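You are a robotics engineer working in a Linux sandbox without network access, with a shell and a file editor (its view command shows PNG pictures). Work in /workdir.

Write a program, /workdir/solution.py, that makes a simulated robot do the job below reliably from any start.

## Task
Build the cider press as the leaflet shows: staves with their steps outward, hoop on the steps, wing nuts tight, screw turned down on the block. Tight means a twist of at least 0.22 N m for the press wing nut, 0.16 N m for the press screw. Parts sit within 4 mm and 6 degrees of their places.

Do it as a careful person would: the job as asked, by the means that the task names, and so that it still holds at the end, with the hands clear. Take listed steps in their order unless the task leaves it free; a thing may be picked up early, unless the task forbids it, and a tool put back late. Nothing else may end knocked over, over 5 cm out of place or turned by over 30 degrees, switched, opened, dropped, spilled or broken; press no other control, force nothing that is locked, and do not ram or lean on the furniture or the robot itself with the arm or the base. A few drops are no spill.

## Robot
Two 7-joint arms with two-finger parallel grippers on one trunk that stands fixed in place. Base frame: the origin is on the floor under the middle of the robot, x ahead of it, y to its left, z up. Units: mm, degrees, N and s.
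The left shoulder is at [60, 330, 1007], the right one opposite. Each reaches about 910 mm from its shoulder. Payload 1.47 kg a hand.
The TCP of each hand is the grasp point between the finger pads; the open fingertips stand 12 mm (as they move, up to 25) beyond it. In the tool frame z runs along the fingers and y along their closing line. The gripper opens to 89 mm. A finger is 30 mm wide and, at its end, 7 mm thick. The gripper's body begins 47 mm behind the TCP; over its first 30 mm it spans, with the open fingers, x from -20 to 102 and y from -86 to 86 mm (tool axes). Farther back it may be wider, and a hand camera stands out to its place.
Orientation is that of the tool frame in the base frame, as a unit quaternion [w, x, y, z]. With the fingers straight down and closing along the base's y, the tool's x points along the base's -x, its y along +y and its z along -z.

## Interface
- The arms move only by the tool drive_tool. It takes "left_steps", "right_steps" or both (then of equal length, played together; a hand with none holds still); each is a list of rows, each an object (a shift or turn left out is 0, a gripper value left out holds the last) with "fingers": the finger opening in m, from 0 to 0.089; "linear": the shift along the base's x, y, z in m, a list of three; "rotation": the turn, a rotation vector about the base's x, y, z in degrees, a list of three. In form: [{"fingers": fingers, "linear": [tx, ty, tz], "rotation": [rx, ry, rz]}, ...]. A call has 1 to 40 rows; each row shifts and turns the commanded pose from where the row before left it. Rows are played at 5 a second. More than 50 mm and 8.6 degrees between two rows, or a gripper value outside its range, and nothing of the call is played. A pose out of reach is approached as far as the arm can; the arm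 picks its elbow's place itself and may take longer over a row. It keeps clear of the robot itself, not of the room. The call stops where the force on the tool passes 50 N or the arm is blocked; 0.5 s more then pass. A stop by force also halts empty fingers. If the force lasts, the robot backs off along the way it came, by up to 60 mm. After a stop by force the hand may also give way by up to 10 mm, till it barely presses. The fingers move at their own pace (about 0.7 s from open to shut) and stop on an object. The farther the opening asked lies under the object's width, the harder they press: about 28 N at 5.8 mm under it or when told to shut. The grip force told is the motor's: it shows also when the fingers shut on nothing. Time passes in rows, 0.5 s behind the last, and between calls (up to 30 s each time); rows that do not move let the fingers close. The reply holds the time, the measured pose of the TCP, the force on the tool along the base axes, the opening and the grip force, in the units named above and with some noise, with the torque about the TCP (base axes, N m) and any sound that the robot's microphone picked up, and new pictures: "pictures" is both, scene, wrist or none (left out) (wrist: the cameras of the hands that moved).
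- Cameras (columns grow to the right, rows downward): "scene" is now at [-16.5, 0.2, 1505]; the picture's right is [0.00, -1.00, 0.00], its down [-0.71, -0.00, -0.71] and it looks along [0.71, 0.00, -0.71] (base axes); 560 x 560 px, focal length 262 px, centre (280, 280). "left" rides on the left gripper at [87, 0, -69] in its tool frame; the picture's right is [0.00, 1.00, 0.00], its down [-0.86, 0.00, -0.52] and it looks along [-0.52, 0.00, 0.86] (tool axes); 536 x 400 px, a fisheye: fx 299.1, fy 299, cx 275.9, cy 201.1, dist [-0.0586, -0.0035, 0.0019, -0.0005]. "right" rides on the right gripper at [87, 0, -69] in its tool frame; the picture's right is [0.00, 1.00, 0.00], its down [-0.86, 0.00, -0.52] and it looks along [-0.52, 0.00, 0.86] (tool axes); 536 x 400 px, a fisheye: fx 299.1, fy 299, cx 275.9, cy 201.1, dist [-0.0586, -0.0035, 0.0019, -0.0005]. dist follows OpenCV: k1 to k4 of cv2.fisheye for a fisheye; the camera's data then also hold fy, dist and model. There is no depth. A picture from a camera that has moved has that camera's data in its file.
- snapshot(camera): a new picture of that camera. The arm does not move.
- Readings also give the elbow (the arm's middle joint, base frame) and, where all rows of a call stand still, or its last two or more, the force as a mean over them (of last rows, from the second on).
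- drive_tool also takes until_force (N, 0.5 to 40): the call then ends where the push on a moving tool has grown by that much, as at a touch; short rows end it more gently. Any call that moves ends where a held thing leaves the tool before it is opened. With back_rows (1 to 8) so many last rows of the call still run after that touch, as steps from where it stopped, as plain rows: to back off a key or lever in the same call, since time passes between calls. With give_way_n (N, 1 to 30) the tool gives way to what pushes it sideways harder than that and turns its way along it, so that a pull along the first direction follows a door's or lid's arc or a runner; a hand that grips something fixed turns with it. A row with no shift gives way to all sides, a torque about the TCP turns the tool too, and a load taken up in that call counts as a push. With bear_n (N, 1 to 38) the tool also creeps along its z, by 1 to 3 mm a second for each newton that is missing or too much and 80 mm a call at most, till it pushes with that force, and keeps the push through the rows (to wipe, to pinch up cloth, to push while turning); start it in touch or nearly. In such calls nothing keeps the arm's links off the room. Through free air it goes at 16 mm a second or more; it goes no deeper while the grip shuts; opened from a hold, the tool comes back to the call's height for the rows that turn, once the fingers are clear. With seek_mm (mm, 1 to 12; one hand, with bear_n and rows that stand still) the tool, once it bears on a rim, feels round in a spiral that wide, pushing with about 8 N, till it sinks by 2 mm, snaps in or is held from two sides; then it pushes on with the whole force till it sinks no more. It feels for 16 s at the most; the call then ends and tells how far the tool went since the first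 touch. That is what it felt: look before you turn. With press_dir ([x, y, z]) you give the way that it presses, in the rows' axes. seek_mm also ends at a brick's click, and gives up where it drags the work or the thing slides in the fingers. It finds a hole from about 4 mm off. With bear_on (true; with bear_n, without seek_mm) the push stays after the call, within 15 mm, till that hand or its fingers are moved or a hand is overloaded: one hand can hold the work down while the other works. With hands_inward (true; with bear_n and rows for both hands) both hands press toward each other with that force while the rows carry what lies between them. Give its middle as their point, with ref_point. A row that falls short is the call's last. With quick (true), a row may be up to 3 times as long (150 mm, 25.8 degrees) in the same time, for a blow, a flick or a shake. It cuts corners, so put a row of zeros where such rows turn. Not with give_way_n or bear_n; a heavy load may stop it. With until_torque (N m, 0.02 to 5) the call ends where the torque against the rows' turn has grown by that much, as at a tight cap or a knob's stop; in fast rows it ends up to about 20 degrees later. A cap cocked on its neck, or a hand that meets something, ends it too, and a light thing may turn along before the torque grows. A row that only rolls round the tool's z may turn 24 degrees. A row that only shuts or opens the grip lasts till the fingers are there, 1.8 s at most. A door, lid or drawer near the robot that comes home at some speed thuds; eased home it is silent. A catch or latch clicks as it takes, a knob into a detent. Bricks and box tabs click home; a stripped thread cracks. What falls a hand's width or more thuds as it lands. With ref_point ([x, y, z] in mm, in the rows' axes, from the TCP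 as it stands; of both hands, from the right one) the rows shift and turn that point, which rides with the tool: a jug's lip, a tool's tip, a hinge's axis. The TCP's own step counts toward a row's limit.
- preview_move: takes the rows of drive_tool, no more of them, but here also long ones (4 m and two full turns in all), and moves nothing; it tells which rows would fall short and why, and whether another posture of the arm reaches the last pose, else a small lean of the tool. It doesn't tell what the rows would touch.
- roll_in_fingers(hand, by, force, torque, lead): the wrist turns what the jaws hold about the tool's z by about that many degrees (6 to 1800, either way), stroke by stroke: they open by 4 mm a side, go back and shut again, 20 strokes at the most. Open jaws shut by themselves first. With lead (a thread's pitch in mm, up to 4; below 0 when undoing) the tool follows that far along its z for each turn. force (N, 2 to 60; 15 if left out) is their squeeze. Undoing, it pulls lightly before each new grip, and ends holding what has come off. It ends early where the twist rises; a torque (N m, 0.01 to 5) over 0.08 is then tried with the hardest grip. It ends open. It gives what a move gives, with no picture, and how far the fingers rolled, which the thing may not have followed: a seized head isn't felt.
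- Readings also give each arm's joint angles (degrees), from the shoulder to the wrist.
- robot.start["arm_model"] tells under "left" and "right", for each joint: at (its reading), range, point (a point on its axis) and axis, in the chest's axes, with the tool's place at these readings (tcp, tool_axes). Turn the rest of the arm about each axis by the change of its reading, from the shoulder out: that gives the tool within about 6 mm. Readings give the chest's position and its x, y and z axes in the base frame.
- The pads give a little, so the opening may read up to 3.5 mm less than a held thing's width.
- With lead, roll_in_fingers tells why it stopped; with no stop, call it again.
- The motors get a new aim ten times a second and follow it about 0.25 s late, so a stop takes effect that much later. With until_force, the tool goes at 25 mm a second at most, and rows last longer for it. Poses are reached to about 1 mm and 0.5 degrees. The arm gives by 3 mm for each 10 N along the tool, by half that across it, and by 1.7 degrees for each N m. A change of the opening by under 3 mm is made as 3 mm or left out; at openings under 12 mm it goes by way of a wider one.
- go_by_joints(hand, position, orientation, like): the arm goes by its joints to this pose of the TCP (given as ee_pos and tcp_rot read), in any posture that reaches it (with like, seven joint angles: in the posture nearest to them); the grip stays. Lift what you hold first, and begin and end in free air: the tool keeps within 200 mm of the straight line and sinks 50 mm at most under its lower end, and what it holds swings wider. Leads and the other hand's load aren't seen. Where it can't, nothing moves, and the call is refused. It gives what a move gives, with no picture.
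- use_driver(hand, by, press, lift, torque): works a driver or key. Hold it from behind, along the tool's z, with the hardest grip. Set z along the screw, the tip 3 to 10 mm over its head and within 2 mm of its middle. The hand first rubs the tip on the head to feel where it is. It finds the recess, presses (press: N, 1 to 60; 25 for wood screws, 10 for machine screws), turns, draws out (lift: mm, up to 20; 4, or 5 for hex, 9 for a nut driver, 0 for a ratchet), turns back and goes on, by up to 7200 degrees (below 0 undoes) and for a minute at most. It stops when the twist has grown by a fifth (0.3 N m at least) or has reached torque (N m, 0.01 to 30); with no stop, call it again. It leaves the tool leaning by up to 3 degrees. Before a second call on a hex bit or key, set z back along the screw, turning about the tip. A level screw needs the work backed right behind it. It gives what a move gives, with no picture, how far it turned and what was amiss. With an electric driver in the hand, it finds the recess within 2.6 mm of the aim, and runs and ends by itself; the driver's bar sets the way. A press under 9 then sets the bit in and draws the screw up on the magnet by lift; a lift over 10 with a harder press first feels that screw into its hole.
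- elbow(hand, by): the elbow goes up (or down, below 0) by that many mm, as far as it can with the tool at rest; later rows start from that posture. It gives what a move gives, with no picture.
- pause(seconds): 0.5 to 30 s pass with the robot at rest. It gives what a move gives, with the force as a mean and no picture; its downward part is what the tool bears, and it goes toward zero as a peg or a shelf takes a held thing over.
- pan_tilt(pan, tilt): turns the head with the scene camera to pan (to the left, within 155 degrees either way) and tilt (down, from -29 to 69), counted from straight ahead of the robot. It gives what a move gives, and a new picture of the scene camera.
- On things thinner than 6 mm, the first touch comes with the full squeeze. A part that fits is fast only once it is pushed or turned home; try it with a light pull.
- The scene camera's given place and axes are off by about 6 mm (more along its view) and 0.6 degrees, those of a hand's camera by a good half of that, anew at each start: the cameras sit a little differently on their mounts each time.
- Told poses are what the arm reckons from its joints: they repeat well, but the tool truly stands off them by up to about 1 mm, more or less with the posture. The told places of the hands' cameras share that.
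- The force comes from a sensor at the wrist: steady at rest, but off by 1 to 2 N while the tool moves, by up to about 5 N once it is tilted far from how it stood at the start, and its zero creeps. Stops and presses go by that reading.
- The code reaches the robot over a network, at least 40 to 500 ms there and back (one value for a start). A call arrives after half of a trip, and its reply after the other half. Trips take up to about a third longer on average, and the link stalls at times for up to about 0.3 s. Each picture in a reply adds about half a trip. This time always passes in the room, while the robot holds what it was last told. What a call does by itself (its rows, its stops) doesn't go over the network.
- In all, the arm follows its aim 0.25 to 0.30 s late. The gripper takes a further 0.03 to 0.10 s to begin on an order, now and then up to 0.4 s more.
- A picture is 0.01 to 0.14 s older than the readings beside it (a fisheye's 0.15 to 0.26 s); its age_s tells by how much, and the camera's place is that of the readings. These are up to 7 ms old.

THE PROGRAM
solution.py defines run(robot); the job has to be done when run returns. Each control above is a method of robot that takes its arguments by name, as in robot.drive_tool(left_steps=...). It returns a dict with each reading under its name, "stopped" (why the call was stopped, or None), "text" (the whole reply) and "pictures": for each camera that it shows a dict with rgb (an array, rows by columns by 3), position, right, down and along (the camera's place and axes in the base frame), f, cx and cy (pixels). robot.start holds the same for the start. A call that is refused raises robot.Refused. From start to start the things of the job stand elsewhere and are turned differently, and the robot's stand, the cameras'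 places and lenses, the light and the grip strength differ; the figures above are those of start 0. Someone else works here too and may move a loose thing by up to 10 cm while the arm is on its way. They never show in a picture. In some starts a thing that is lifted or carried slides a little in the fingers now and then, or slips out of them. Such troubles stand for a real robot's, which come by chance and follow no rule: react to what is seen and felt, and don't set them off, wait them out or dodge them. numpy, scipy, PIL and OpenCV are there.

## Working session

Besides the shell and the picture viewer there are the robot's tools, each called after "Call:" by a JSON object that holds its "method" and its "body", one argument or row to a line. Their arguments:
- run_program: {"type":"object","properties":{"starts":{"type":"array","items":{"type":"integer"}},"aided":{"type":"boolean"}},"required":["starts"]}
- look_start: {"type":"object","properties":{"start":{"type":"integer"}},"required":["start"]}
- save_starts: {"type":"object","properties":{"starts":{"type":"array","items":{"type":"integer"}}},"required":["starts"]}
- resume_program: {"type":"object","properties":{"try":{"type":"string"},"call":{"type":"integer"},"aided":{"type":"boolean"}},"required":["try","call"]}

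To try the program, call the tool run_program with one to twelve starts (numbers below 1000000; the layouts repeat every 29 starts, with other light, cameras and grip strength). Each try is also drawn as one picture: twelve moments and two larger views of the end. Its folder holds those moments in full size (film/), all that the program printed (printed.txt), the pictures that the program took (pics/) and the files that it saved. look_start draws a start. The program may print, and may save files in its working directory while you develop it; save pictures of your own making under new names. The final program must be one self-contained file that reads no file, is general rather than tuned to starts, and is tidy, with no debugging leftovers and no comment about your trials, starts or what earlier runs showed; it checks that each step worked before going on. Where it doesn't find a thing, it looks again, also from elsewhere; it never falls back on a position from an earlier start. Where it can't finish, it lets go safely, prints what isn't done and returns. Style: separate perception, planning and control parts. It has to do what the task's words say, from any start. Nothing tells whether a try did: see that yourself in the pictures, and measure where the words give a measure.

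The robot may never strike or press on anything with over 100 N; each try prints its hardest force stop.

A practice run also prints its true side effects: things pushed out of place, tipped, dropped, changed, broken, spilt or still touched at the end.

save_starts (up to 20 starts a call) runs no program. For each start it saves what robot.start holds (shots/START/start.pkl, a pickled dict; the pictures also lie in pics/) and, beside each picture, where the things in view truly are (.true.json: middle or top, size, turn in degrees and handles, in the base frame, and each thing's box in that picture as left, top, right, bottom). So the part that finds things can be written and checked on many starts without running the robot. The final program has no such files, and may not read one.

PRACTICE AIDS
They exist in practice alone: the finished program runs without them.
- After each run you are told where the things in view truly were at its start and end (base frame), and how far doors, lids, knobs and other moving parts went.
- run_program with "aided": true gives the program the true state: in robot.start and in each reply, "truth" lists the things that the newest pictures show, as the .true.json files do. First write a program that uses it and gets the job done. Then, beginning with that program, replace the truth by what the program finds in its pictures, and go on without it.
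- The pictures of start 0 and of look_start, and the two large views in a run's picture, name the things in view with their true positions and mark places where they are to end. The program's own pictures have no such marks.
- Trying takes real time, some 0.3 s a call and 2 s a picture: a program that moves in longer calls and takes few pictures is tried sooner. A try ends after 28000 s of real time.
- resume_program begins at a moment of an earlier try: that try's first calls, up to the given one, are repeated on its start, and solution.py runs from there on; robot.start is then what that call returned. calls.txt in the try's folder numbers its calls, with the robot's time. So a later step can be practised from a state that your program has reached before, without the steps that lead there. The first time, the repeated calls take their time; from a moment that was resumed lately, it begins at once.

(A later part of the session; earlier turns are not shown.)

```bash
cd /workdir; cat src/j_handler.py
```

```text
# ======================================================================================
# Control: taking parts and setting them down
# ======================================================================================

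# Spreads of a held part's pose along the tool's axes: as it was taken, after a slide, and after a swing.
IN_HAND, SLID, SWUNG = (1.2, 0.4, 1.2, 0.4, 1, 0.4), (2.5, 0.5, 2.5, 0.7, 2.5, 0.7), (4, 1, 4, 2, 9, 2)


class Missed(Trouble):
    """A thing did not lie as it was thought to."""


def hole_search(pitch, ahead):
    """Sideways offsets at which to try a hole, nearest first; a part is least sure along the fingers' width."""
    spots = [pitch * (i * toward(0) + j * toward(60)) for i in range(-6, 7) for j in range(-6, 7)]
    return carry(spin(z=ahead), sorted(spots, key=lambda spot: round(np.hypot(spot[0] / 1.3, spot[1]), 2)))


class Handler:
    def __init__(self, rig):
        self.rig, self.bench = rig, rig.bench

    def see(self, picture, group, guess, spreads):
        """A group of things in a picture, sought ever wider round a guess; None if it isn't there."""
        shape, blockers = joined(group), self.bench.blockers(*group)
        sightings = []
        for spread in spreads:
            sightings.append(Sighting([picture], shape, guess, spread, blockers))
            if sightings[-1].support > 0.6 and sightings[-1].quality > SURE:
                break
        seen = max(sightings, key=lambda seen: seen.quality)
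        return seen if seen.quality > SURE or (seen.sharp and shape in SHINY) else None

    def check_load(self, arm, steps):
        """Updates how the load sits in the fingers; gives the picture from where the hand then stands.

        Two pictures, one of the steps apart, tell the load's edges from those behind it. A part
        that is seen end on shows too few edges to tell a slide; that is left to the touch.
        """
        def sight(slide, spread):
            guess, play = moved(picture.tool @ arm.taken, -slide * UP), KINDS[arm.load.shape].play
            return Sighting([picture.steadied(first)], arm.load.shape, guess, np.maximum(spread, (0, 0, 0, play, 0, play)),
                            self.bench.blockers(arm.load), picture.tool @ shift(z=fingertip(arm.opening) - 8))

        first, body = arm.look(), arm.body()
        arm.slide(max((moved(arm.pose, step) for step in steps),
                      key=lambda pose: self.bench.room(body, pose, [arm.load], 8) - min(9, strain(arm.side, pose))), 6)
        picture = arm.look()
        seen = sight(0, IN_HAND)
        if seen.count > 90 and seen.support < 0.8:
            other = max([sight(slide, SLID) for slide in range(0, 33, 8)] + [sight(slide, SWUNG) for slide in (0, 10)],
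                        key=lambda other: other.support)
            if other.support > max(0.68, seen.support + 0.12):
                seen, arm.taken = other, inverse(picture.tool) @ other.pose
        clear = seen.count > 90 and seen.support > (0.6 if seen.count > 135 else 0.75)
        arm.held = inverse(picture.tool) @ seen.pose if clear else arm.taken
        arm.load.pose = picture.tool @ arm.held
        return picture

    def offset(self, picture):
        """How far the press seems shifted from this posture of the arm, whose reckoning is not exact."""
        press = self.bench.press
        seen = Sighting([picture], PRESS, press.pose, (0.8, 0.8, 0.4, 0.02, 0.02, 0.02), self.bench.blockers(press))
        return seen.pose @ inverse(press.pose) if seen.support > 0.3 else np.eye(4)

    def can_make(self, move):
        """Whether the robot agrees that the arm reaches all the stops of a move."""
        arm = self.rig.arms[move.side]
        self.rig.park(but=arm)
        if isinstance(move, Push):
            stops = [withdrawn(move.start, APPROACH), move.start, move.end]
        else:
            stops = [] if arm.load else [withdrawn(move.thing.pose @ move.grip.pose, rise) for rise in (APPROACH, 0)]
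            stops += [moved(move.seat.pose @ move.grip.pose, rise * UP) for rise in (move.seat.entry + HOVER, move.drop)]
        return arm.reaches(waypoints([arm.state] + [state_of(move.side, stop) for stop in stops]))

    def make(self, move):
        if isinstance(move, Push):
            return self.push(move)
        try:
            self.take(move)
            self.set_down(move)
        except Trouble as trouble:
            move.thing.mishaps[move.side, move.grip] += 1
            move.thing.doubtful = (isinstance(trouble, Missed) and not move.thing.holder) or len(move.thing.mishaps) > 1
            raise

    def push(self, push):
        arm = self.rig.arms[push.side]
        push.thing.mishaps[push.side, push] += 1
        self.rig.go(arm, withdrawn(push.start, APPROACH), 0)
        if arm.feel(push.start):
            arm.feel(push.end, 9)
            relocate([push.thing], moved(push.thing.pose, 0.7 * (arm.pose - push.start)[:3, 3]))
            arm.slide(blend(arm.pose, push.start, 0.1))

    # ---- taking

    def aim_at(self, arm, move):
        """Corrects a thing's pose by a look from just over it."""
        thing, picture, group = move.thing, arm.look(), self.bench.group(move.thing)
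        seen = self.see(picture, group, group[0].pose, ((1.5, 1.5, 0.5, 0.1, 0.1, 1), (5, 5, 0.5, 0.1, 0.1, 6)))
        if seen is None or not seen.sharp:
            raise Missed(f'the {move.kind.name} is no longer where it was')
        before = group[0].pose
        relocate(group, seen.pose)
        if thing.holder:
            pose = (self.see(picture, [thing], thing.pose, ((0.4, 0.4, 0.2, 0.15, 0.15, 1),)) or thing).pose
            relocate(group, level_with(seen.pose, before))
            thing.pose = pose

    def take(self, move):
        arm, thing, grip = self.rig.arms[move.side], move.thing, move.grip
        self.rig.go(arm, withdrawn(thing.pose @ grip.pose, APPROACH), grip.opening)
        self.aim_at(arm, move)
        tool = thing.pose @ grip.pose
        arm.slide(withdrawn(tool, APPROACH - 5))
        if not arm.feel(tool) and np.linalg.norm(arm.pose[:3, 3] - tool[:3, 3]) > 2:
            raise Missed(f'the fingers met something over the {move.kind.name}')
        if lowest_tip(tool, grip.width) < self.bench.height + 3:
            arm.feel(moved(arm.pose, -6 * UP), 2.5, 1)
            arm.slide(moved(arm.pose, (fingertip(grip.width) - fingertip(grip.opening) + 0.6) * UP))
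        arm.set_fingers(0)
        if not max(-3.5, 1.5 - grip.width) < arm.opening - grip.width < 2.5:
            arm.set_fingers(grip.opening)
            raise Missed(f'the fingers missed the {move.kind.name}')
        # The jaws centre and square the part; the rest of the hand's error stays in the grip.
        error = inverse(arm.pose) @ tool
        pitch = turn_between(np.eye(4), error)[1]
        arm.held = arm.taken = shift(error[0, 3], 0, error[2, 3]) @ spin(y=pitch) @ inverse(grip.pose)
        arm.load, arm.grip, thing.holder = thing, grip, None
        self.lift(arm)

    def draw_up(self, arm, least, short):
        """Draws the load straight up, to so much short of where it is free of what it stood in."""
        thing = arm.load
        rise = next((rise for rise in range(least, 140, 6)
                     if self.bench.room(thing.shape, moved(thing.pose, (rise - SLIDE) * UP), [thing], 9, 4.0) > 8), least)
        if stretch(arm.side, moved(arm.pose, rise * UP)) > FULL_STRETCH + 4:
            rise = least
        if rise > short and not arm.feel(moved(arm.pose, (rise - short) * UP), 15, 5):
            raise Trouble(f'the {KINDS[thing.shape].name} is stuck')

    def lift(self, arm):
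        """Draws the load free and checks how it hangs; one that has slid has to go higher."""
        self.draw_up(arm, 30, 10)
        self.check_load(arm, [10 * UP])
        self.draw_up(arm, 0, 6)

    # ---- setting down

    def height(self, arm, place):
        """How far the load is over a place."""
        return (arm.pose @ arm.held)[2, 3] - place[2, 3]

    def line_up(self, arm, seat):
        """Brings the load square over a seat, by the camera; gives the seat's pose as seen from there."""
        picture = self.check_load(arm, carry(spin(z=heading(arm.pose)), [[x, y, 2] for x in (-9, 9) for y in (-4, 4)]))
        place = seat.pose
        if seat.holder:
            place = (self.see(picture, [seat.holder], seat.holder.pose, [(1, 1, 0.3, 0.02, 0.02, 0.02)]) or seat.holder).pose
            place = place @ inverse(seat.holder.pose) @ seat.pose
        elif seat.entry:
            place = self.offset(picture) @ seat.pose
        goal = moved(place, (seat.entry + HOVER - 2) * UP) @ inverse(arm.held)
        arm.slide(level_with(goal, arm.pose) if goal[2, 3] < arm.pose[2, 3] else goal, 6)
        arm.slide(goal, 4)
        return place

    def enter(self, arm, move, place, tries):
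        """Feels for the hole round the place where it was seen; tells whether the load went in."""
        entry, rim = move.seat.entry, -np.inf
        bottom = moved(place, (max(entry - 10, move.drop) - 0.5) * UP) @ inverse(arm.held)
        for count, aside in enumerate(hole_search(move.kind.pitch, heading(arm.pose))[:tries]):
            goal = moved(bottom, aside)
            if count:
                over = moved(arm.pose, 4 * UP)
                arm.follow([moved(arm.pose, 2 * UP), over] + [level_with(goal, over)] * 2)
            arm.feel(goal, 3.5, 2)
            if self.height(arm, place) < max(entry - 4.3, rim - min(entry - 2, 14)):
                return True
            rim = max(rim, min(self.height(arm, place), entry + SLIDE))
        return False

    def lower(self, arm, move, place, idle_force):
        """Lowers the load to where it is let go, giving way to what rubs on it."""
        beyond = 0 if move.drop else 1.5 if move.seat.entry else 8
        for _ in range(5):
            left = self.height(arm, place) - move.drop
            if left < 0.8 or arm.feel(moved(arm.pose, -(left + beyond) * UP), 5 if move.seat.entry else 3.5, 3):
                return
            if self.height(arm, place) - move.drop < 2 or not move.seat.entry:
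                return
            arm.rest()
            aside = (arm.read('contact_force') - idle_force) * (1, 1, 0) * 0.15
            arm.slide(moved(arm.pose, np.clip(aside, -1, 1) + 0.8 * UP))

    def let_go(self, arm):
        """Opens the fingers as far as there is room, and draws the hand up, or back if something is over them."""
        thing, arm.load = arm.load, None
        openings = np.linspace(arm.grip.opening, arm.grip.width + 5, 4)
        arm.set_fingers(next((opening for opening in openings
                              if self.bench.fine_room(whole_hand(round(opening)), arm.pose, [thing]) > 2), openings[-1]))
        hand = whole_hand(round(arm.opening))
        arm.feel(max((arm.raised(APPROACH), arm.pose @ shift(z=-APPROACH)), key=lambda goal: min(
            0, *(self.bench.fine_room(hand, blend(arm.pose, goal, share)) + 2 for share in (0.25, 0.5, 0.75, 1)))), 20, 5)

    def set_down(self, move):
        arm, thing, seat = self.rig.arms[move.side], move.thing, move.seat
        self.rig.go(arm, moved(seat.pose, (seat.entry + HOVER) * UP) @ inverse(arm.held))
        for tries in (9, 40):
            place = self.line_up(arm, seat)
            arm.rest()
            idle_force = arm.read('contact_force')
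            if not seat.entry or self.enter(arm, move, place, tries):
                break
            arm.slide(moved(arm.pose, max(6, seat.entry + HOVER - self.height(arm, place)) * UP), 6)
        else:
            raise Trouble(f'the {move.kind.name} does not go in')
        self.lower(arm, move, place, idle_force)
        self.let_go(arm)
        spreads = ((1, 1, 1, 0.7, 0.7, 1), (2, 2, 6, 3, 3, 3)) if seat.entry else ((1.5, 1.5, 0.4, 0.1, 0.1, 2), STANDING)
        picture = arm.look()
        sightings = [self.see(picture, [thing], guess, spreads) for guess in (place, thing.pose)[:1 + bool(move.drop)]]
        seen = max((seen for seen in sightings if seen and seen.pose[2, 3] > place[2, 3] - 2.8),
                   key=lambda seen: seen.quality, default=None)
        if seen is None:
            raise Trouble(f'the {move.kind.name} is not where it was set down')
        thing.pose, thing.holder = seat.pose @ inverse(place) @ seen.pose, seat.holder

    def put_away(self, arm):
        """Sets the load down on a free spot."""
        self.lift(arm)
        grip = Grip(inverse(arm.held), arm.grip.width, arm.grip.opening)
        moves = Mover(self.bench, KINDS[arm.load.shape]).put_downs(arm.side, arm.load, grip)
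        moves = list(itertools.islice(filter(self.can_make, moves), 2))
        if not moves:
            raise Trouble(f'there is no place to put the {KINDS[arm.load.shape].name} down')
        self.set_down(moves[self.rig.dice.integers(len(moves))])

    def abandon(self, arm):
        """Lowers the load till it rests on whatever is under it, and lets go."""
        arm.feel(moved(arm.pose, (self.bench.height - carry(arm.load.pose, arm.load.shape.skin())[:, 2].min() - 3) * UP))
        self.let_go(arm)
```

```bash
cd /workdir; cat src/g_planning.py
```

```text
# ======================================================================================
# Planning: reach and routes
# ======================================================================================

SHOULDERS = {'left': np.array([60.0, 330.0, 1007.0]), 'right': np.array([60.0, -330.0, 1007.0])}
FULL_STRETCH = 641.0        # from the shoulder to the wrist
WRIST = (247.0, 76.0)       # so far the wrist joint lies behind the TCP, and off the tool's axis
FULL_OPENING = 89.0
FREE_AREA = ((535, 780), (-520, 521))       # where things may be set down for a new grip
WELL_IN = 600.0             # from this x on, a thing that falls is likely to stay on the table
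CAMERA_PLACE, CAMERA_AXIS = np.array([87.0, 0.0, -69.0]), np.array([-0.517, 0.0, 0.856])


def aimed(direction, tilt):
    """A tool that points down, tilted toward a direction, with its camera on that side."""
    return spin(z=direction) @ spin(y=-tilt) @ spin(x=180)


def view_of(target, distance, direction, tilt):
    """The tool's pose from which its camera looks at a point."""
    turn = aimed(direction, tilt)
    return moved(turn, target - carry(turn, distance * CAMERA_AXIS + CAMERA_PLACE))


def stretch(side, pose):
    """Distance from the shoulder to the wrist joint, which stands off the tool's axis."""
    line = pose[:3, 3] - WRIST[0] * pose[:3, 2] - SHOULDERS[side]
    along = line @ pose[:3, 2]
    return np.hypot(along, np.linalg.norm(line - along * pose[:3, 2]) - WRIST[1])


def arm_room(bench, side, tool, skip):
    """How far the wrist and the end of the forearm stay from the table and the things."""
    line = SHOULDERS[side] - tool[:3, 3] + WRIST[0] * tool[:3, 2]
    axis = np.cross(tool[:3, 2], line)
    axis /= np.linalg.norm(axis)
    wrist = SHOULDERS[side] - line + WRIST[1] * np.cross(axis, tool[:3, 2])
    points = np.array([wrist + k * axis for k in (-70, -35, 0, 35, 70)] + [wrist + k * line / np.linalg.norm(line) for k in (50, 100, 150)])
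    return bench.apart(points, skip, min(100, points[:, 2].min() - bench.height)) - 48


def bearing(side, point):
    line = point[:2] - SHOULDERS[side][:2]
    return np.degrees(np.arctan2(line[1], line[0]))


def state_of(side, pose, twist=0.0):
    """A tool pose as x, y, z, the hand's direction and two numbers for its lean.

    The direction lies within half a turn of the arm's own plus the twist, so a straight line
    between two states never takes the last joint past its end.
    """
    tilt = tilt_of(pose[:3, 2])
    ahead = bearing(side, pose[:3, 3]) + twist
    return np.r_[pose[:3, 3], ahead + wrap(heading(spin(*-tilt) @ pose) - ahead), tilt[:2]]


def pose_of(state):
    return shift(*state[:3]) @ spin(*state[4:]) @ aimed(state[3], 0)


def strain(side, pose):
    """What it costs an arm to hold a pose: 0 for an easy one, infinite out of reach.

    A hand that lies nearly level should point away from the shoulder, which keeps the arm off the table.
    """
    reach = stretch(side, pose)
    if not 250 < reach < FULL_STRETCH or pose[2, 2] > 0.1:
        return np.inf
    state = state_of(side, pose)
    ahead = bearing(side, state)
    astray = wrap(np.degrees(np.arctan2(pose[1, 2], pose[0, 2])) - ahead) * max(0, pose[2, 2] + 0.5)
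    return (max(0, reach - 600) / 20) ** 2 + (max(0, abs(state[3] - ahead) - 150) / 25) ** 2 + (astray / 15) ** 2


def lowest_tip(tool, opening):
    """The height of the lowest corner of the fingertips."""
    return tool[2, 3] + fingertip(opening) * tool[2, 2] - 15 * abs(tool[2, 0]) - opening / 2 * abs(tool[2, 1])


def withdrawn(tool, distance):
    """The tool drawn up and off what lies between its open fingers."""
    way = UP - tool[2, 1] * tool[:3, 1]
    return moved(tool, distance * way / np.linalg.norm(way))


def travel(a, b):
    """About the longest way that a point of the hand goes between two states."""
    return np.linalg.norm(b[:3] - a[:3]) + 2.0 * abs(b[3] - a[3]) + 3.5 * np.linalg.norm(b[4:] - a[4:])


def waypoints(states):
    """Poses along straight lines between states, close enough to leave no doubt about the way round."""
    return [pose_of(a + (b - a) * share) for a, b in zip(states, states[1:])
            for share in np.linspace(0, 1, int(travel(a, b) / 250) + 2)[1:]]


def close_views(bench, point, distance, aside, count=5):
    """(side, pose) views of a point from directions that lie far apart and that little is in the way of."""
    hand, options = whole_hand(round(FULL_OPENING)), []
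    targets = point + 20 * np.array([UP, *(toward(angle) for angle in range(0, 360, 60))])
    for side, turn, tilt, farther in itertools.product(SHOULDERS, range(-120, 121, 30), (0, 15, 31, 48, 62), (0, 70, 150)):
        pose = view_of(point, distance + farther, bearing(side, point) + turn + aside, tilt)
        if abs(bearing(side, point)) < 48 and strain(side, pose) < 1.5 and min(bench.room(hand, pose), arm_room(bench, side, pose, ())) > 25:
            eye = carry(pose, CAMERA_PLACE)
            rays = (targets - eye) / np.linalg.norm(targets - eye, axis=1, keepdims=True)
            depth = np.min([shape.hit(carry(inverse(at), eye), rays @ at[:3, :3])[0] for shape, at in bench.blockers()], axis=0)
            options.append((np.mean(depth > distance + farther - 30) ** 2 * (1 - farther / 300), rays[0], side, pose))
    chosen = []
    for _ in range(min(count, len(options))):
        chosen.append(max(options, key=lambda option: option[0] * min(
            [1.0] + [np.linalg.norm(option[1] - other[1]) for other in chosen])))
    return sorted((option[2:] for option in chosen), key=lambda view: (view[0], state_of(*view)[3]))


class Router:
    """Finds a way through free air for a hand and its load.

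    The way comes no nearer to the robot than least_x, or than its ends; with a slant, that limit
    lies farther in the higher the hand is.
    """
    MARGIN = 13.0

    def __init__(self, bench, side, body, skip, start, goal, least_x, slant):
        self.bench, self.side, self.body, self.skip = bench, side, body, skip
        self.start, self.goal, self.slant = start, goal, slant
        self.nearest = min(self.depth(start) - 8 * slant, self.depth(goal) - 8 * slant, least_x) - 1
        self.ends = [(end, self.room(end), stretch(side, pose_of(end))) for end in (self.start, self.goal)]

    def room(self, state):
        pose = pose_of(state)
        return min(self.bench.room(self.body, pose, self.skip), arm_room(self.bench, self.side, pose, self.skip))

    def depth(self, state):
        return state[0] - self.slant * (state[2] - self.bench.height - 100)

    def slack(self, state):
        """Room beyond the margin, which is smaller near an end that has little room itself."""
        farthest = max(FULL_STRETCH - 8, *(end[2] + 1 for end in self.ends))
        if self.depth(state) < self.nearest or stretch(self.side, pose_of(state)) > farthest:
            return -1
        return self.room(state) - min(self.MARGIN, *(room - 1.5 + 0.06 * travel(state, end) for end, room, _ in self.ends))

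    def advance(self, a, b):
        """The state farthest toward b that a straight move from a reaches, and whether it is b."""
        length, gone, safe = travel(a, b) + 1e-6, 0.0, a
        while True:
            state = a + (b - a) * gone / length
            slack = self.slack(state)
            if slack < 0 or gone == length:
                return (safe, False) if slack < 0 else (b, True)
            safe, gone = state, min(length, gone + 4 + 0.8 * slack)

    def extend(self, tree, target):
        """Adds a straight move toward a target to the nearest branch; gives the branch and whether it got there."""
        branch = min(tree, key=lambda way: travel(way[-1], target))
        state, there = self.advance(branch[-1], target)
        if there or travel(branch[-1], state) > 8:
            branch = branch + [state]
            tree.append(branch)
        return branch, there

    def grow(self, dice):
        """Two trees of straight moves grow from the ends, mostly upward, till they meet."""
        trees = [[[self.start]], [[self.goal]]]
        for count in range(700):
            mine, other = trees[count % 2], trees[1 - count % 2]
            scale = dice.choice([15, 40, 100])
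            base = mine[dice.integers(len(mine))][-1]
            if dice.random() < 0.3:
                base = base + (other[0][0] - base) * dice.random()
            target = base + scale * (dice.normal(size=6) * [0.8, 0.8, 0.5, 0.1, 0.05, 0.05] + [self.slant - 0.5, 0, 0.7, 0, 0, 0])
            known = len(mine)
            branch = self.extend(mine, target)[0]
            if len(mine) > known:
                facing, met = self.extend(other, branch[-1])
                if met:
                    return (branch + facing[-2::-1])[::1 - 2 * (count % 2)]
        return None

    def shorten(self, way, dice):
        for _ in range(6 * (len(way) - 2)):
            k = dice.integers(1, len(way) - 1)
            if self.advance(way[k - 1], way[k + 1])[1]:
                del way[k]
                if len(way) == 2:
                    break
            else:
                share = dice.random()
                nearer = way[k] + 0.4 * (share * way[k - 1] + (1 - share) * way[k + 1] - way[k])
                if self.advance(way[k - 1], nearer)[1] and self.advance(nearer, way[k + 1])[1]:
                    way[k] = nearer
        return way

    def way(self, dice):
        """The corners of a free way, as states, or None."""
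        if self.advance(self.start, self.goal)[1]:
            return [self.start, self.goal]
        way = self.grow(dice)
        return way and self.shorten(way, dice)

    def poses(self, way):
        """A pose for each row: short rows where there is little room, and a rest at each corner."""
        poses = []
        for a, b in zip(way, way[1:]):
            move, share = b - a, 0.0
            longest = 1 / max(np.linalg.norm(move[:3]) / 45, (abs(move[3]) + np.linalg.norm(move[4:])) / 8, 1)
            while share < 1:
                room = min(self.room(a + move * min(1, share + ahead)) for ahead in (0, longest))
                share = min(1, share + min(longest, max(4, 8 + room) / (travel(a, b) + 1e-6)))
                poses.append(pose_of(a + move * share))
            poses += [poses[-1]] * (1 if self.room(b) > 30 else 2)
        return poses


# ======================================================================================
# Planning: grips and moves
# ======================================================================================

class Grip:
    """A way to hold a part: the tool in the part's frame, the part's width there and the opening to come with."""

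    def __init__(self, pose, width, opening, cost=0.0):
        self.pose, self.width, self.opening, self.cost = pose, width, opening, cost


def top_grip(point, direction, tilt, width, opening, cost, bank=0.0):
    """A grip from above, with the middle of the fingertips at a point."""
    tips = shift(*point) @ spin(*bank * toward(direction)) @ aimed(direction, tilt)
    return Grip(tips @ shift(z=-fingertip(width)), width, opening, cost)


def stave_grips():
    """By the faces or the edges of the tongue; the shallow grips are for gaps between other staves."""
    for tilt in (-40, -35, -30, -25, -20, -15, -10, 0, 10, 13, 15, 17, 20, 25, 30, 35, 40, 45):
        cost = abs(tilt - 18) / 40 + max(0, abs(tilt) - 35) / 10
        sine, cosine, lead = abs(np.sin(np.radians(tilt))), np.cos(np.radians(tilt)), np.sign(tilt)
        for direction, less in itertools.product((-90, 90), (0, 3)):
            point = [-3, 0, STAVE_HEIGHT - min(14, 22.5 - 15 * sine) + less] + 3 * lead * toward(direction)
            yield top_grip(point, direction, tilt, 8, 20, cost + less / 5)
        for direction in (0, 180):
            for depth, more in ((30, 0.7), (13, 2.0)):
                point = [-3, 0, STAVE_HEIGHT - depth + 15 * sine] + (15 * cosine - 2) * lead * toward(direction)
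                yield top_grip(point, direction, tilt, 28, 42, cost + more)


def hoop_grips():
    for around, side, tilt in itertools.product(range(0, 360, 10), (-1, 1), range(10, 50, 5)):
        if abs(wrap(around - 90, 180)) > 25:
            direction, sine = around + side * 90, np.sin(np.radians(tilt))
            point = 74.8 * toward(around) + (22 - 14 + 15 * sine) * UP + 16 * sine * toward(direction)
            yield top_grip(point, direction, tilt, 5, 24, tilt / 30)


def block_grips():
    for direction, tilt in itertools.product(range(0, 360, 15), (25, 30, 35, 40, 50)):
        yield top_grip(6 * toward(direction) + 110 * UP, direction, tilt, 36, 60, tilt / 40)


def beam_grips():
    """The beam's weight hangs best under a grip whose tips are a little past its middle."""
    for direction, tilt in itertools.product((-90, 90), (10, 30, 44, 46, 48, 50, 52, 54, 56)):
        for ahead in (-50, -35, -20, 0, 10, 20, 30, 45, 60):
            point = ahead * toward(direction) + (2 + 15 * np.sin(np.radians(tilt))) * UP
            yield top_grip(point, direction, tilt, 36, 50, ((ahead - tilt / 5) / 15) ** 2)


def collar_grips():
    for direction, tilt in itertools.product(range(0, 360, 15), (10, 15, 20, 25, 35, 45)):
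        ahead = 15 * np.cos(np.radians(tilt)) - 7 * np.cos(np.radians(2 * tilt))
        point = ahead * toward(direction) + (1.6 + 15 * np.sin(np.radians(tilt))) * UP
        yield top_grip(point, direction, tilt, 26, 42, (tilt / 15) ** 2)


def nut_grips():
    for direction, tilt in itertools.product((0, 180), (-20, -15, -8, 0, 8, 15, 20, 28)):
        yield top_grip((11 + 15 * abs(np.sin(np.radians(tilt)))) * UP, direction, tilt, 4, 26, abs(tilt - 12) / 10)


def screw_grips():
    """By the hub, or by one arm of the round bar, on which the hand can also lean sideways."""
    for direction in (0, 180):
        for tilt in (20, 28, 33, 38, 45):
            yield top_grip(6 * toward(direction) + 86 * UP, direction, tilt, 22, 44, tilt / 30)
        for tilt, bank in itertools.product((10, 25), (-50, -40, -30, 30, 40, 50)):
            under = carry(spin(*bank * toward(direction)), -9 * UP)
            yield top_grip(96 * UP - 27 * toward(direction) + under, direction, tilt, 13, 44, 3 + abs(bank) / 30, bank)


def side_grips(height, directions, width, cost=0.0):
    """Grips from all round, for a part that has fallen: the jaws close across its axis at a height."""
    for direction, around in itertools.product(directions, range(0, 360, 15)):
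        frame = shift(z=height) @ spin(z=direction) @ spin(y=around)
        for aside, depth in itertools.product((-9, 0, 9), (1.5, 3.5, 5.5, 7.5, 12)):
            yield Grip(frame @ shift(aside, 0, depth - fingertip(width)), width, width + 14, cost + 8 / depth + abs(aside) / 9)


class Kind:
    """How the parts of one shape are handled.

    girths: where it can be taken from the side, as arguments of side_grips; entry: how far over
    its seat a part first meets what guides it; drop: from how far over the seat it may be let go;
    pitch: spacing of the tries at a hole that it missed; turns: the turns about its seat's z that will do;
    play: by how many degrees it may swing sideways as the jaws shut.
    """

    def __init__(self, name, shape, grips, girths, entry, pitch, drop=0, turns=range(0, 360, 15), play=0.4):
        self.name, self.shape, self.grips, self.girths = name, shape, list(grips), girths
        self.entry, self.pitch, self.drop, self.turns, self.play = entry, pitch, drop, turns, play

    def all_grips(self):
        return self.grips + [grip for girth in self.girths for grip in side_grips(*girth)]


ALL_ROUND = range(0, 360, 15)
KINDS = {kind.shape: kind for kind in (
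    Kind('stave', STAVE, stave_grips(),
         [(z, (0, 180), 28, abs(z - 75) / 30) for z in (20, 45, 62, 80, 104)]
         + [(z, (-90, 90), 14, abs(z - 75) / 30) for z in (20, 45, 62, 80)],
         entry=TRAY - SLOT_FLOOR, pitch=1.5, drop=14, turns=[0]),
    Kind('hoop', HOOP, hoop_grips(), [], entry=STAVE_HEIGHT - STEP_HEIGHT, pitch=1.5, drop=18, turns=[0, 180], play=2.5),
    Kind('block', BLOCK, block_grips(), [(z, ALL_ROUND, 36, z / 40) for z in (70, 100)], entry=100, pitch=4),
    Kind('crossbeam', BEAM, beam_grips(), [(13, (-90, 90), 36, 2)],
         entry=POST_TOP - SHOULDER, pitch=1.2, drop=16, turns=[0, 180]),
    Kind('collar', COLLAR, collar_grips(), [(4, ALL_ROUND, 26)], entry=26, pitch=1.0),
    Kind('wing nut', NUT, nut_grips(), [(14, (-90, 90), 37, 1), (5, (0, 180), 18)],
         entry=9, pitch=0.8),
    Kind('screw', SCREW, screw_grips(), [(z, ALL_ROUND, 12) for z in (55, 68)], entry=31.5, pitch=1.0))}

HOVER = 18.0        # a part waits so far over its entry while the camera checks it
APPROACH = 45.0     # the open hand waits so far over its grip


class Seat:
    """A place for a part; its entry is 0 on the bare table."""

    def __init__(self, pose, entry=0.0, holder=None):
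        self.pose, self.entry, self.holder = pose, entry, holder


class Move:
    """One arm takes a thing with a grip and brings it to a seat, letting go `drop` over it."""

    def __init__(self, side, thing, grip, seat, drop=0.0):
        self.side, self.thing, self.grip, self.seat, self.drop = side, thing, grip, seat, drop
        self.kind = KINDS[thing.shape]


class Push:
    """One arm pushes a thing along with its shut fingertips, from one pose of the tool to another."""

    def __init__(self, side, thing, start, end):
        self.side, self.thing, self.start, self.end = side, thing, start, end
        self.kind = KINDS[thing.shape]


def tightness(room):
    return np.inf if room < 0.8 else 4 / room


def cheapest(choices, true_cost, count):
    """The best few of (least cost, choice) pairs; true costs are worked out only where they can matter."""
    good = []
    for least, choice in sorted(choices, key=lambda pair: pair[0]):
        if least == np.inf or (len(good) == count and least + 1.2 >= good[-1][0]):
            break
        cost = true_cost(choice)
        if cost < np.inf:
            good = sorted(good + [(cost, choice)], key=lambda pair: pair[0])[:count]
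    return good


class Mover:
    """Weighs the ways to move things of one kind, as the bench stands now.

    A rough cost is a lower bound that leaves out what the hand might touch.
    """

    def __init__(self, bench, kind):
        self.bench, self.kind = bench, kind
        for name in ('holds', 'taking', 'setting', 'reaching'):
            setattr(self, name, functools.lru_cache(maxsize=None)(getattr(self, name)))

    def room(self, opening, tool, thing):
        return self.bench.fine_room(whole_hand(round(opening)), tool, [thing])

    def elbow_room(self, side, thing, *tools):
        """The cost of bringing the arm near things."""
        return max(tightness(arm_room(self.bench, side, tool, [thing]) / 4) for tool in tools)

    def rank(self, thing):
        """The cost of taking a thing out of a rack before those that it has to pass, and near the table's edge."""
        def way(other):
            return np.linalg.norm(other.middle - self.bench.press.middle)

        mates = self.bench.group(thing)[1:]
        return max(0, WELL_IN + 100 - thing.middle[0]) / 40 + sum(way(mate) < way(thing) for mate in mates) * 0.8 if mates else 0

    def holds(self, thing, from_all_round):
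        """The ways for an arm to reach a thing, as (rough cost, side, grip)."""
        holds, rank = [], self.rank(thing)
        for grip in self.kind.all_grips if from_all_round else self.kind.grips:
            tool = thing.pose @ grip.pose
            if tool[2, 2] < -0.3 and abs(tool[2, 1]) < 0.8 and lowest_tip(tool, grip.width) > self.bench.height + 0.8:
                holds += [(rank + grip.cost + 3 * thing.mishaps[side, grip] + strain(side, tool)
                           + strain(side, moved(tool, APPROACH * UP)), side, grip) for side in SHOULDERS]
        return [hold for hold in holds if hold[0] < np.inf]

    def taking(self, thing, grip):
        """The cost of the tight spots round the hand as it takes a thing."""
        tool, cost = thing.pose @ grip.pose, 0.0
        for opening, rise in ((grip.opening, 0), (grip.width, 0), (grip.opening, APPROACH / 2), (grip.opening, APPROACH)):
            if cost < np.inf:
                cost += tightness(self.room(opening, withdrawn(tool, rise), thing)) / 2
        for pose, least in ((tool, 1), (withdrawn(tool, APPROACH), 9)) if cost < np.inf else ():
            if whole_hand(grip.opening).gap(carry(inverse(pose) @ thing.pose, thing.shape.skin(3.0)), least) < least:
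                return np.inf
        return cost

    def reaching(self, side, grip, seat):
        """The rough cost of bringing a grip to a seat."""
        tool = seat.pose @ grip.pose
        if abs(tool[2, 1]) > 0.8:
            return np.inf
        return sum(strain(side, moved(tool, rise * UP)) for rise in (min(self.kind.drop, seat.entry), seat.entry + HOVER))

    def setting(self, thing, grip, seat):
        """The cost of the tight spots round the hand at a seat, and the drop that makes it least."""
        tool, top, opening = seat.pose @ grip.pose, seat.entry + HOVER, grip.width + 5
        drops = np.arange(0, min(self.kind.drop, seat.entry) + 1, 1.0)
        cost, best = np.inf, 0.0
        for drop in drops if self.room(opening, moved(tool, drops[-1] * UP), thing) > 0 else ():
            if drop / 5 < cost:
                cost, best = min((cost, best), (tightness(self.room(opening, moved(tool, drop * UP), thing)) + drop / 5, drop))
        for rise in ((top + best) / 2, top):
            if cost < np.inf:
                cost += tightness(self.room(opening, moved(tool, rise * UP), thing)) / 2
        return cost, best

    def direct(self, things, seats, from_all_round=False, count=4):
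        """The cheapest few moves that bring one of the things to one of the seats, with their costs."""
        def true_cost(choice):
            rough, side, thing, grip, seat = choice
            cost = rough + self.elbow_room(side, thing, thing.pose @ grip.pose, seat.pose @ grip.pose)
            cost = cost if cost == np.inf else cost + self.taking(thing, grip)
            return cost if cost == np.inf else cost + self.setting(thing, grip, seat)[0]

        choices = [(cost + self.reaching(side, grip, seat), side, thing, grip, seat)
                   for thing in things for cost, side, grip in self.holds(thing, from_all_round) for seat in seats]
        return [(cost, Move(side, thing, grip, seat, self.setting(thing, grip, seat)[1]))
                for cost, (_, side, thing, grip, seat) in cheapest([(c[0], c) for c in choices], true_cost, count)]

    def spots(self, thing, rest=np.eye(4)):
        """Free places where a thing can stay as in `rest`, with their costs; near and safe ones come first."""
        if thing.shape is SCREW and lean(rest) < 45:
            for stand in self.bench.loose(STAND):
                yield from ((0, Seat(stand.pose @ IN_STAND[0][1] @ spin(z=turn), 33, stand)) for turn in ALL_ROUND)
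            return
        places = [(np.hypot(x - thing.middle[0], y - thing.middle[1]) / 150 + max(0, WELL_IN - x) / 40, x, y)
                  for x in np.arange(*FREE_AREA[0], 35) for y in np.arange(*FREE_AREA[1], 40)]
        period = max(thing.shape.period, 90) if lean(rest) < 1 else 360
        for (cost, x, y), turn in itertools.product(sorted(places), range(0, period, 30)):
            pose = shift(x, y, self.bench.height) @ spin(z=turn) @ rest
            points = carry(pose, thing.shape.skin())
            if points[:, 0].min() > FREE_AREA[0][0] - 35 and self.bench.apart(points, [thing], 26) > 25:
                yield cost, Seat(pose)

    def onward(self, thing, spot, seats):
        """The cost of the best move from a spot to one of the seats."""
        def true_cost(choice):
            rough, side, grip, seat = choice
            cost = rough + self.elbow_room(side, thing, spot.pose @ grip.pose, seat.pose @ grip.pose)
            cost = cost if cost == np.inf else cost + self.setting(thing, grip, seat)[0]
            return cost if cost == np.inf else cost + self.taking(there, grip)

        there = Thing(thing.shape, spot.pose)
        choices = [(cost + self.reaching(side, grip, seat), side, grip, seat)
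                   for cost, side, grip in self.holds(there, False) for seat in seats]
        return min([cost for cost, _ in cheapest([(c[0], c) for c in choices], true_cost, 1)], default=np.inf)

    def detours(self, things, seats, from_all_round=False, count=4):
        """Moves to a free spot, from which the thing can be brought to a seat with another grip."""
        moves = []
        for thing in things:
            enough = len(moves) + 4 * count
            takeable = any(self.taking(thing, grip) < np.inf for _, _, grip in self.holds(thing, from_all_round))
            for cost, spot in self.spots(thing) if takeable else ():
                for first, move in self.direct([thing], [spot], from_all_round, 1):
                    then = self.onward(thing, spot, seats) if seats else 0
                    moves += [(cost + first + then, move)] if then < np.inf else []
                if len(moves) >= enough:
                    break
        return sorted(moves, key=lambda pair: pair[0])[:count]

    def nearer(self, things, count=4):
        """Moves that leave a thing lying as it does, but where there is more room to take it."""
        dice, moves = np.random.default_rng(sum(sum(thing.mishaps.values()) for thing in things)), []
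        for thing in things:
            rest = thing.shape.rest(thing.pose)
            for cost, spot in itertools.islice(self.spots(thing, rest), 200):
                if np.linalg.norm(spot.pose[:2, 3] - thing.pose[:2, 3]) > 60 and dice.random() < 0.2:
                    crowding = tightness(self.bench.apart(carry(spot.pose, thing.shape.skin()), [thing], 60) / 30)
                    moves += [(cost + crowding + first, move) for first, move in self.direct([thing], [spot], True, 1)]
        return sorted(moves, key=lambda pair: pair[0])[:count]

    def shoves(self, thing):
        """Level shifts of a thing that nothing is in the way of; the cheap ones end near the robot, in the open."""
        skin, bench = carry(thing.pose, thing.shape.skin(4.0)), self.bench
        least = min(bench.apart(skin, [thing], 1), 1) - 2
        for angle, length in itertools.product(range(0, 360, 15), (35, 70)):
            by = length * toward(angle)
            x, y = (thing.middle + by)[:2]
            if (min(thing.middle[0], FREE_AREA[0][0] + 30) < x < max(thing.middle[0], FREE_AREA[0][1])
                    and abs(y) < max(abs(thing.middle[1]), FREE_AREA[1][1])
                    and all(bench.apart(skin + share * by, [thing], 1) > least for share in np.linspace(0.2, 1, 5))):
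                yield max(0, x - 700) / 25 + max(0, WELL_IN - x) / 40 + (40 - bench.apart(skin + by, [thing], 40)) / 10, by

    def pushes(self, thing, count=4):
        """Pushes for a thing that cannot be taken where it lies."""
        def true_cost(choice):
            rough, push = choice
            rooms = [self.bench.fine_room(whole_hand(0), withdrawn(push.start, rise)) for rise in (0, APPROACH / 2, APPROACH)]
            rooms += [self.room(0, blend(push.start, push.end, share), thing) for share in (0.25, 0.5, 0.75, 1)]
            return rough + tightness(min(rooms)) + self.elbow_room(push.side, thing, push.start, push.end)

        skin, choices = carry(thing.pose, thing.shape.skin(3.0)), []
        floor = max(skin[:, 2].min(), self.bench.height) + 2.5
        dice = np.random.default_rng(sum(thing.mishaps.values()))
        for (cost, by), aside in itertools.product(list(self.shoves(thing)), (0, -0.6, 0.6)):
            ahead, across = by / np.linalg.norm(by), np.cross(UP, by) / np.linalg.norm(by)
            line = (skin - thing.middle) @ across
            lane = skin[np.abs(line - aside * line.max()) < 8]
            touch = lane[(lane @ ahead).argmin()] * (1, 1, 0) if len(lane) else None
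            for side, turn, tilt in itertools.product(SHOULDERS, range(-90, 91, 30), (0, 25, 45, 56)) if len(lane) else ():
                tool = aimed(bearing(side, touch) + turn, tilt)
                corner = carry(tool, [-15 * (tilt > 0), 0, fingertip(0)])
                end = moved(tool, touch + floor * UP - corner + by - 5 * ahead)
                for back in (10, 25):
                    start = moved(end, -by - back * ahead)
                    rough = (cost + 2 * abs(aside) + tilt / 60 + dice.random() + strain(side, start)
                             + strain(side, withdrawn(start, APPROACH)) + strain(side, end))
                    choices.append((rough, (rough, Push(side, thing, start, end))))
        return [(cost, push) for cost, (_, push) in cheapest(choices, true_cost, count)]

    def plans(self, things, seats):
        """Moves that bring one of the things to a seat or nearer to it, the plainest first."""
        for from_all_round in (False, True):
            for plan in (self.direct, self.detours):
                yield from (move for _, move in plan(things, seats, from_all_round))
        yield from (move for _, move in self.nearer(things))
        yield from (push for thing in things if not thing.holder for _, push in self.pushes(thing))

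    def put_downs(self, side, thing, grip):
        """Moves that put a thing that is in the hand down on a free spot, upright if that can be done."""
        for rest in (np.eye(4), thing.shape.rest(thing.pose)):
            choices = [(cost + self.reaching(side, grip, spot), spot) for cost, spot in itertools.islice(self.spots(thing, rest), 400)]
            for _, (_, spot) in cheapest([(c[0], c) for c in choices], lambda c: c[0] + self.setting(thing, grip, c[1])[0]
                                         + self.elbow_room(side, thing, c[1].pose @ grip.pose), 6):
                yield Move(side, thing, grip, spot)
```

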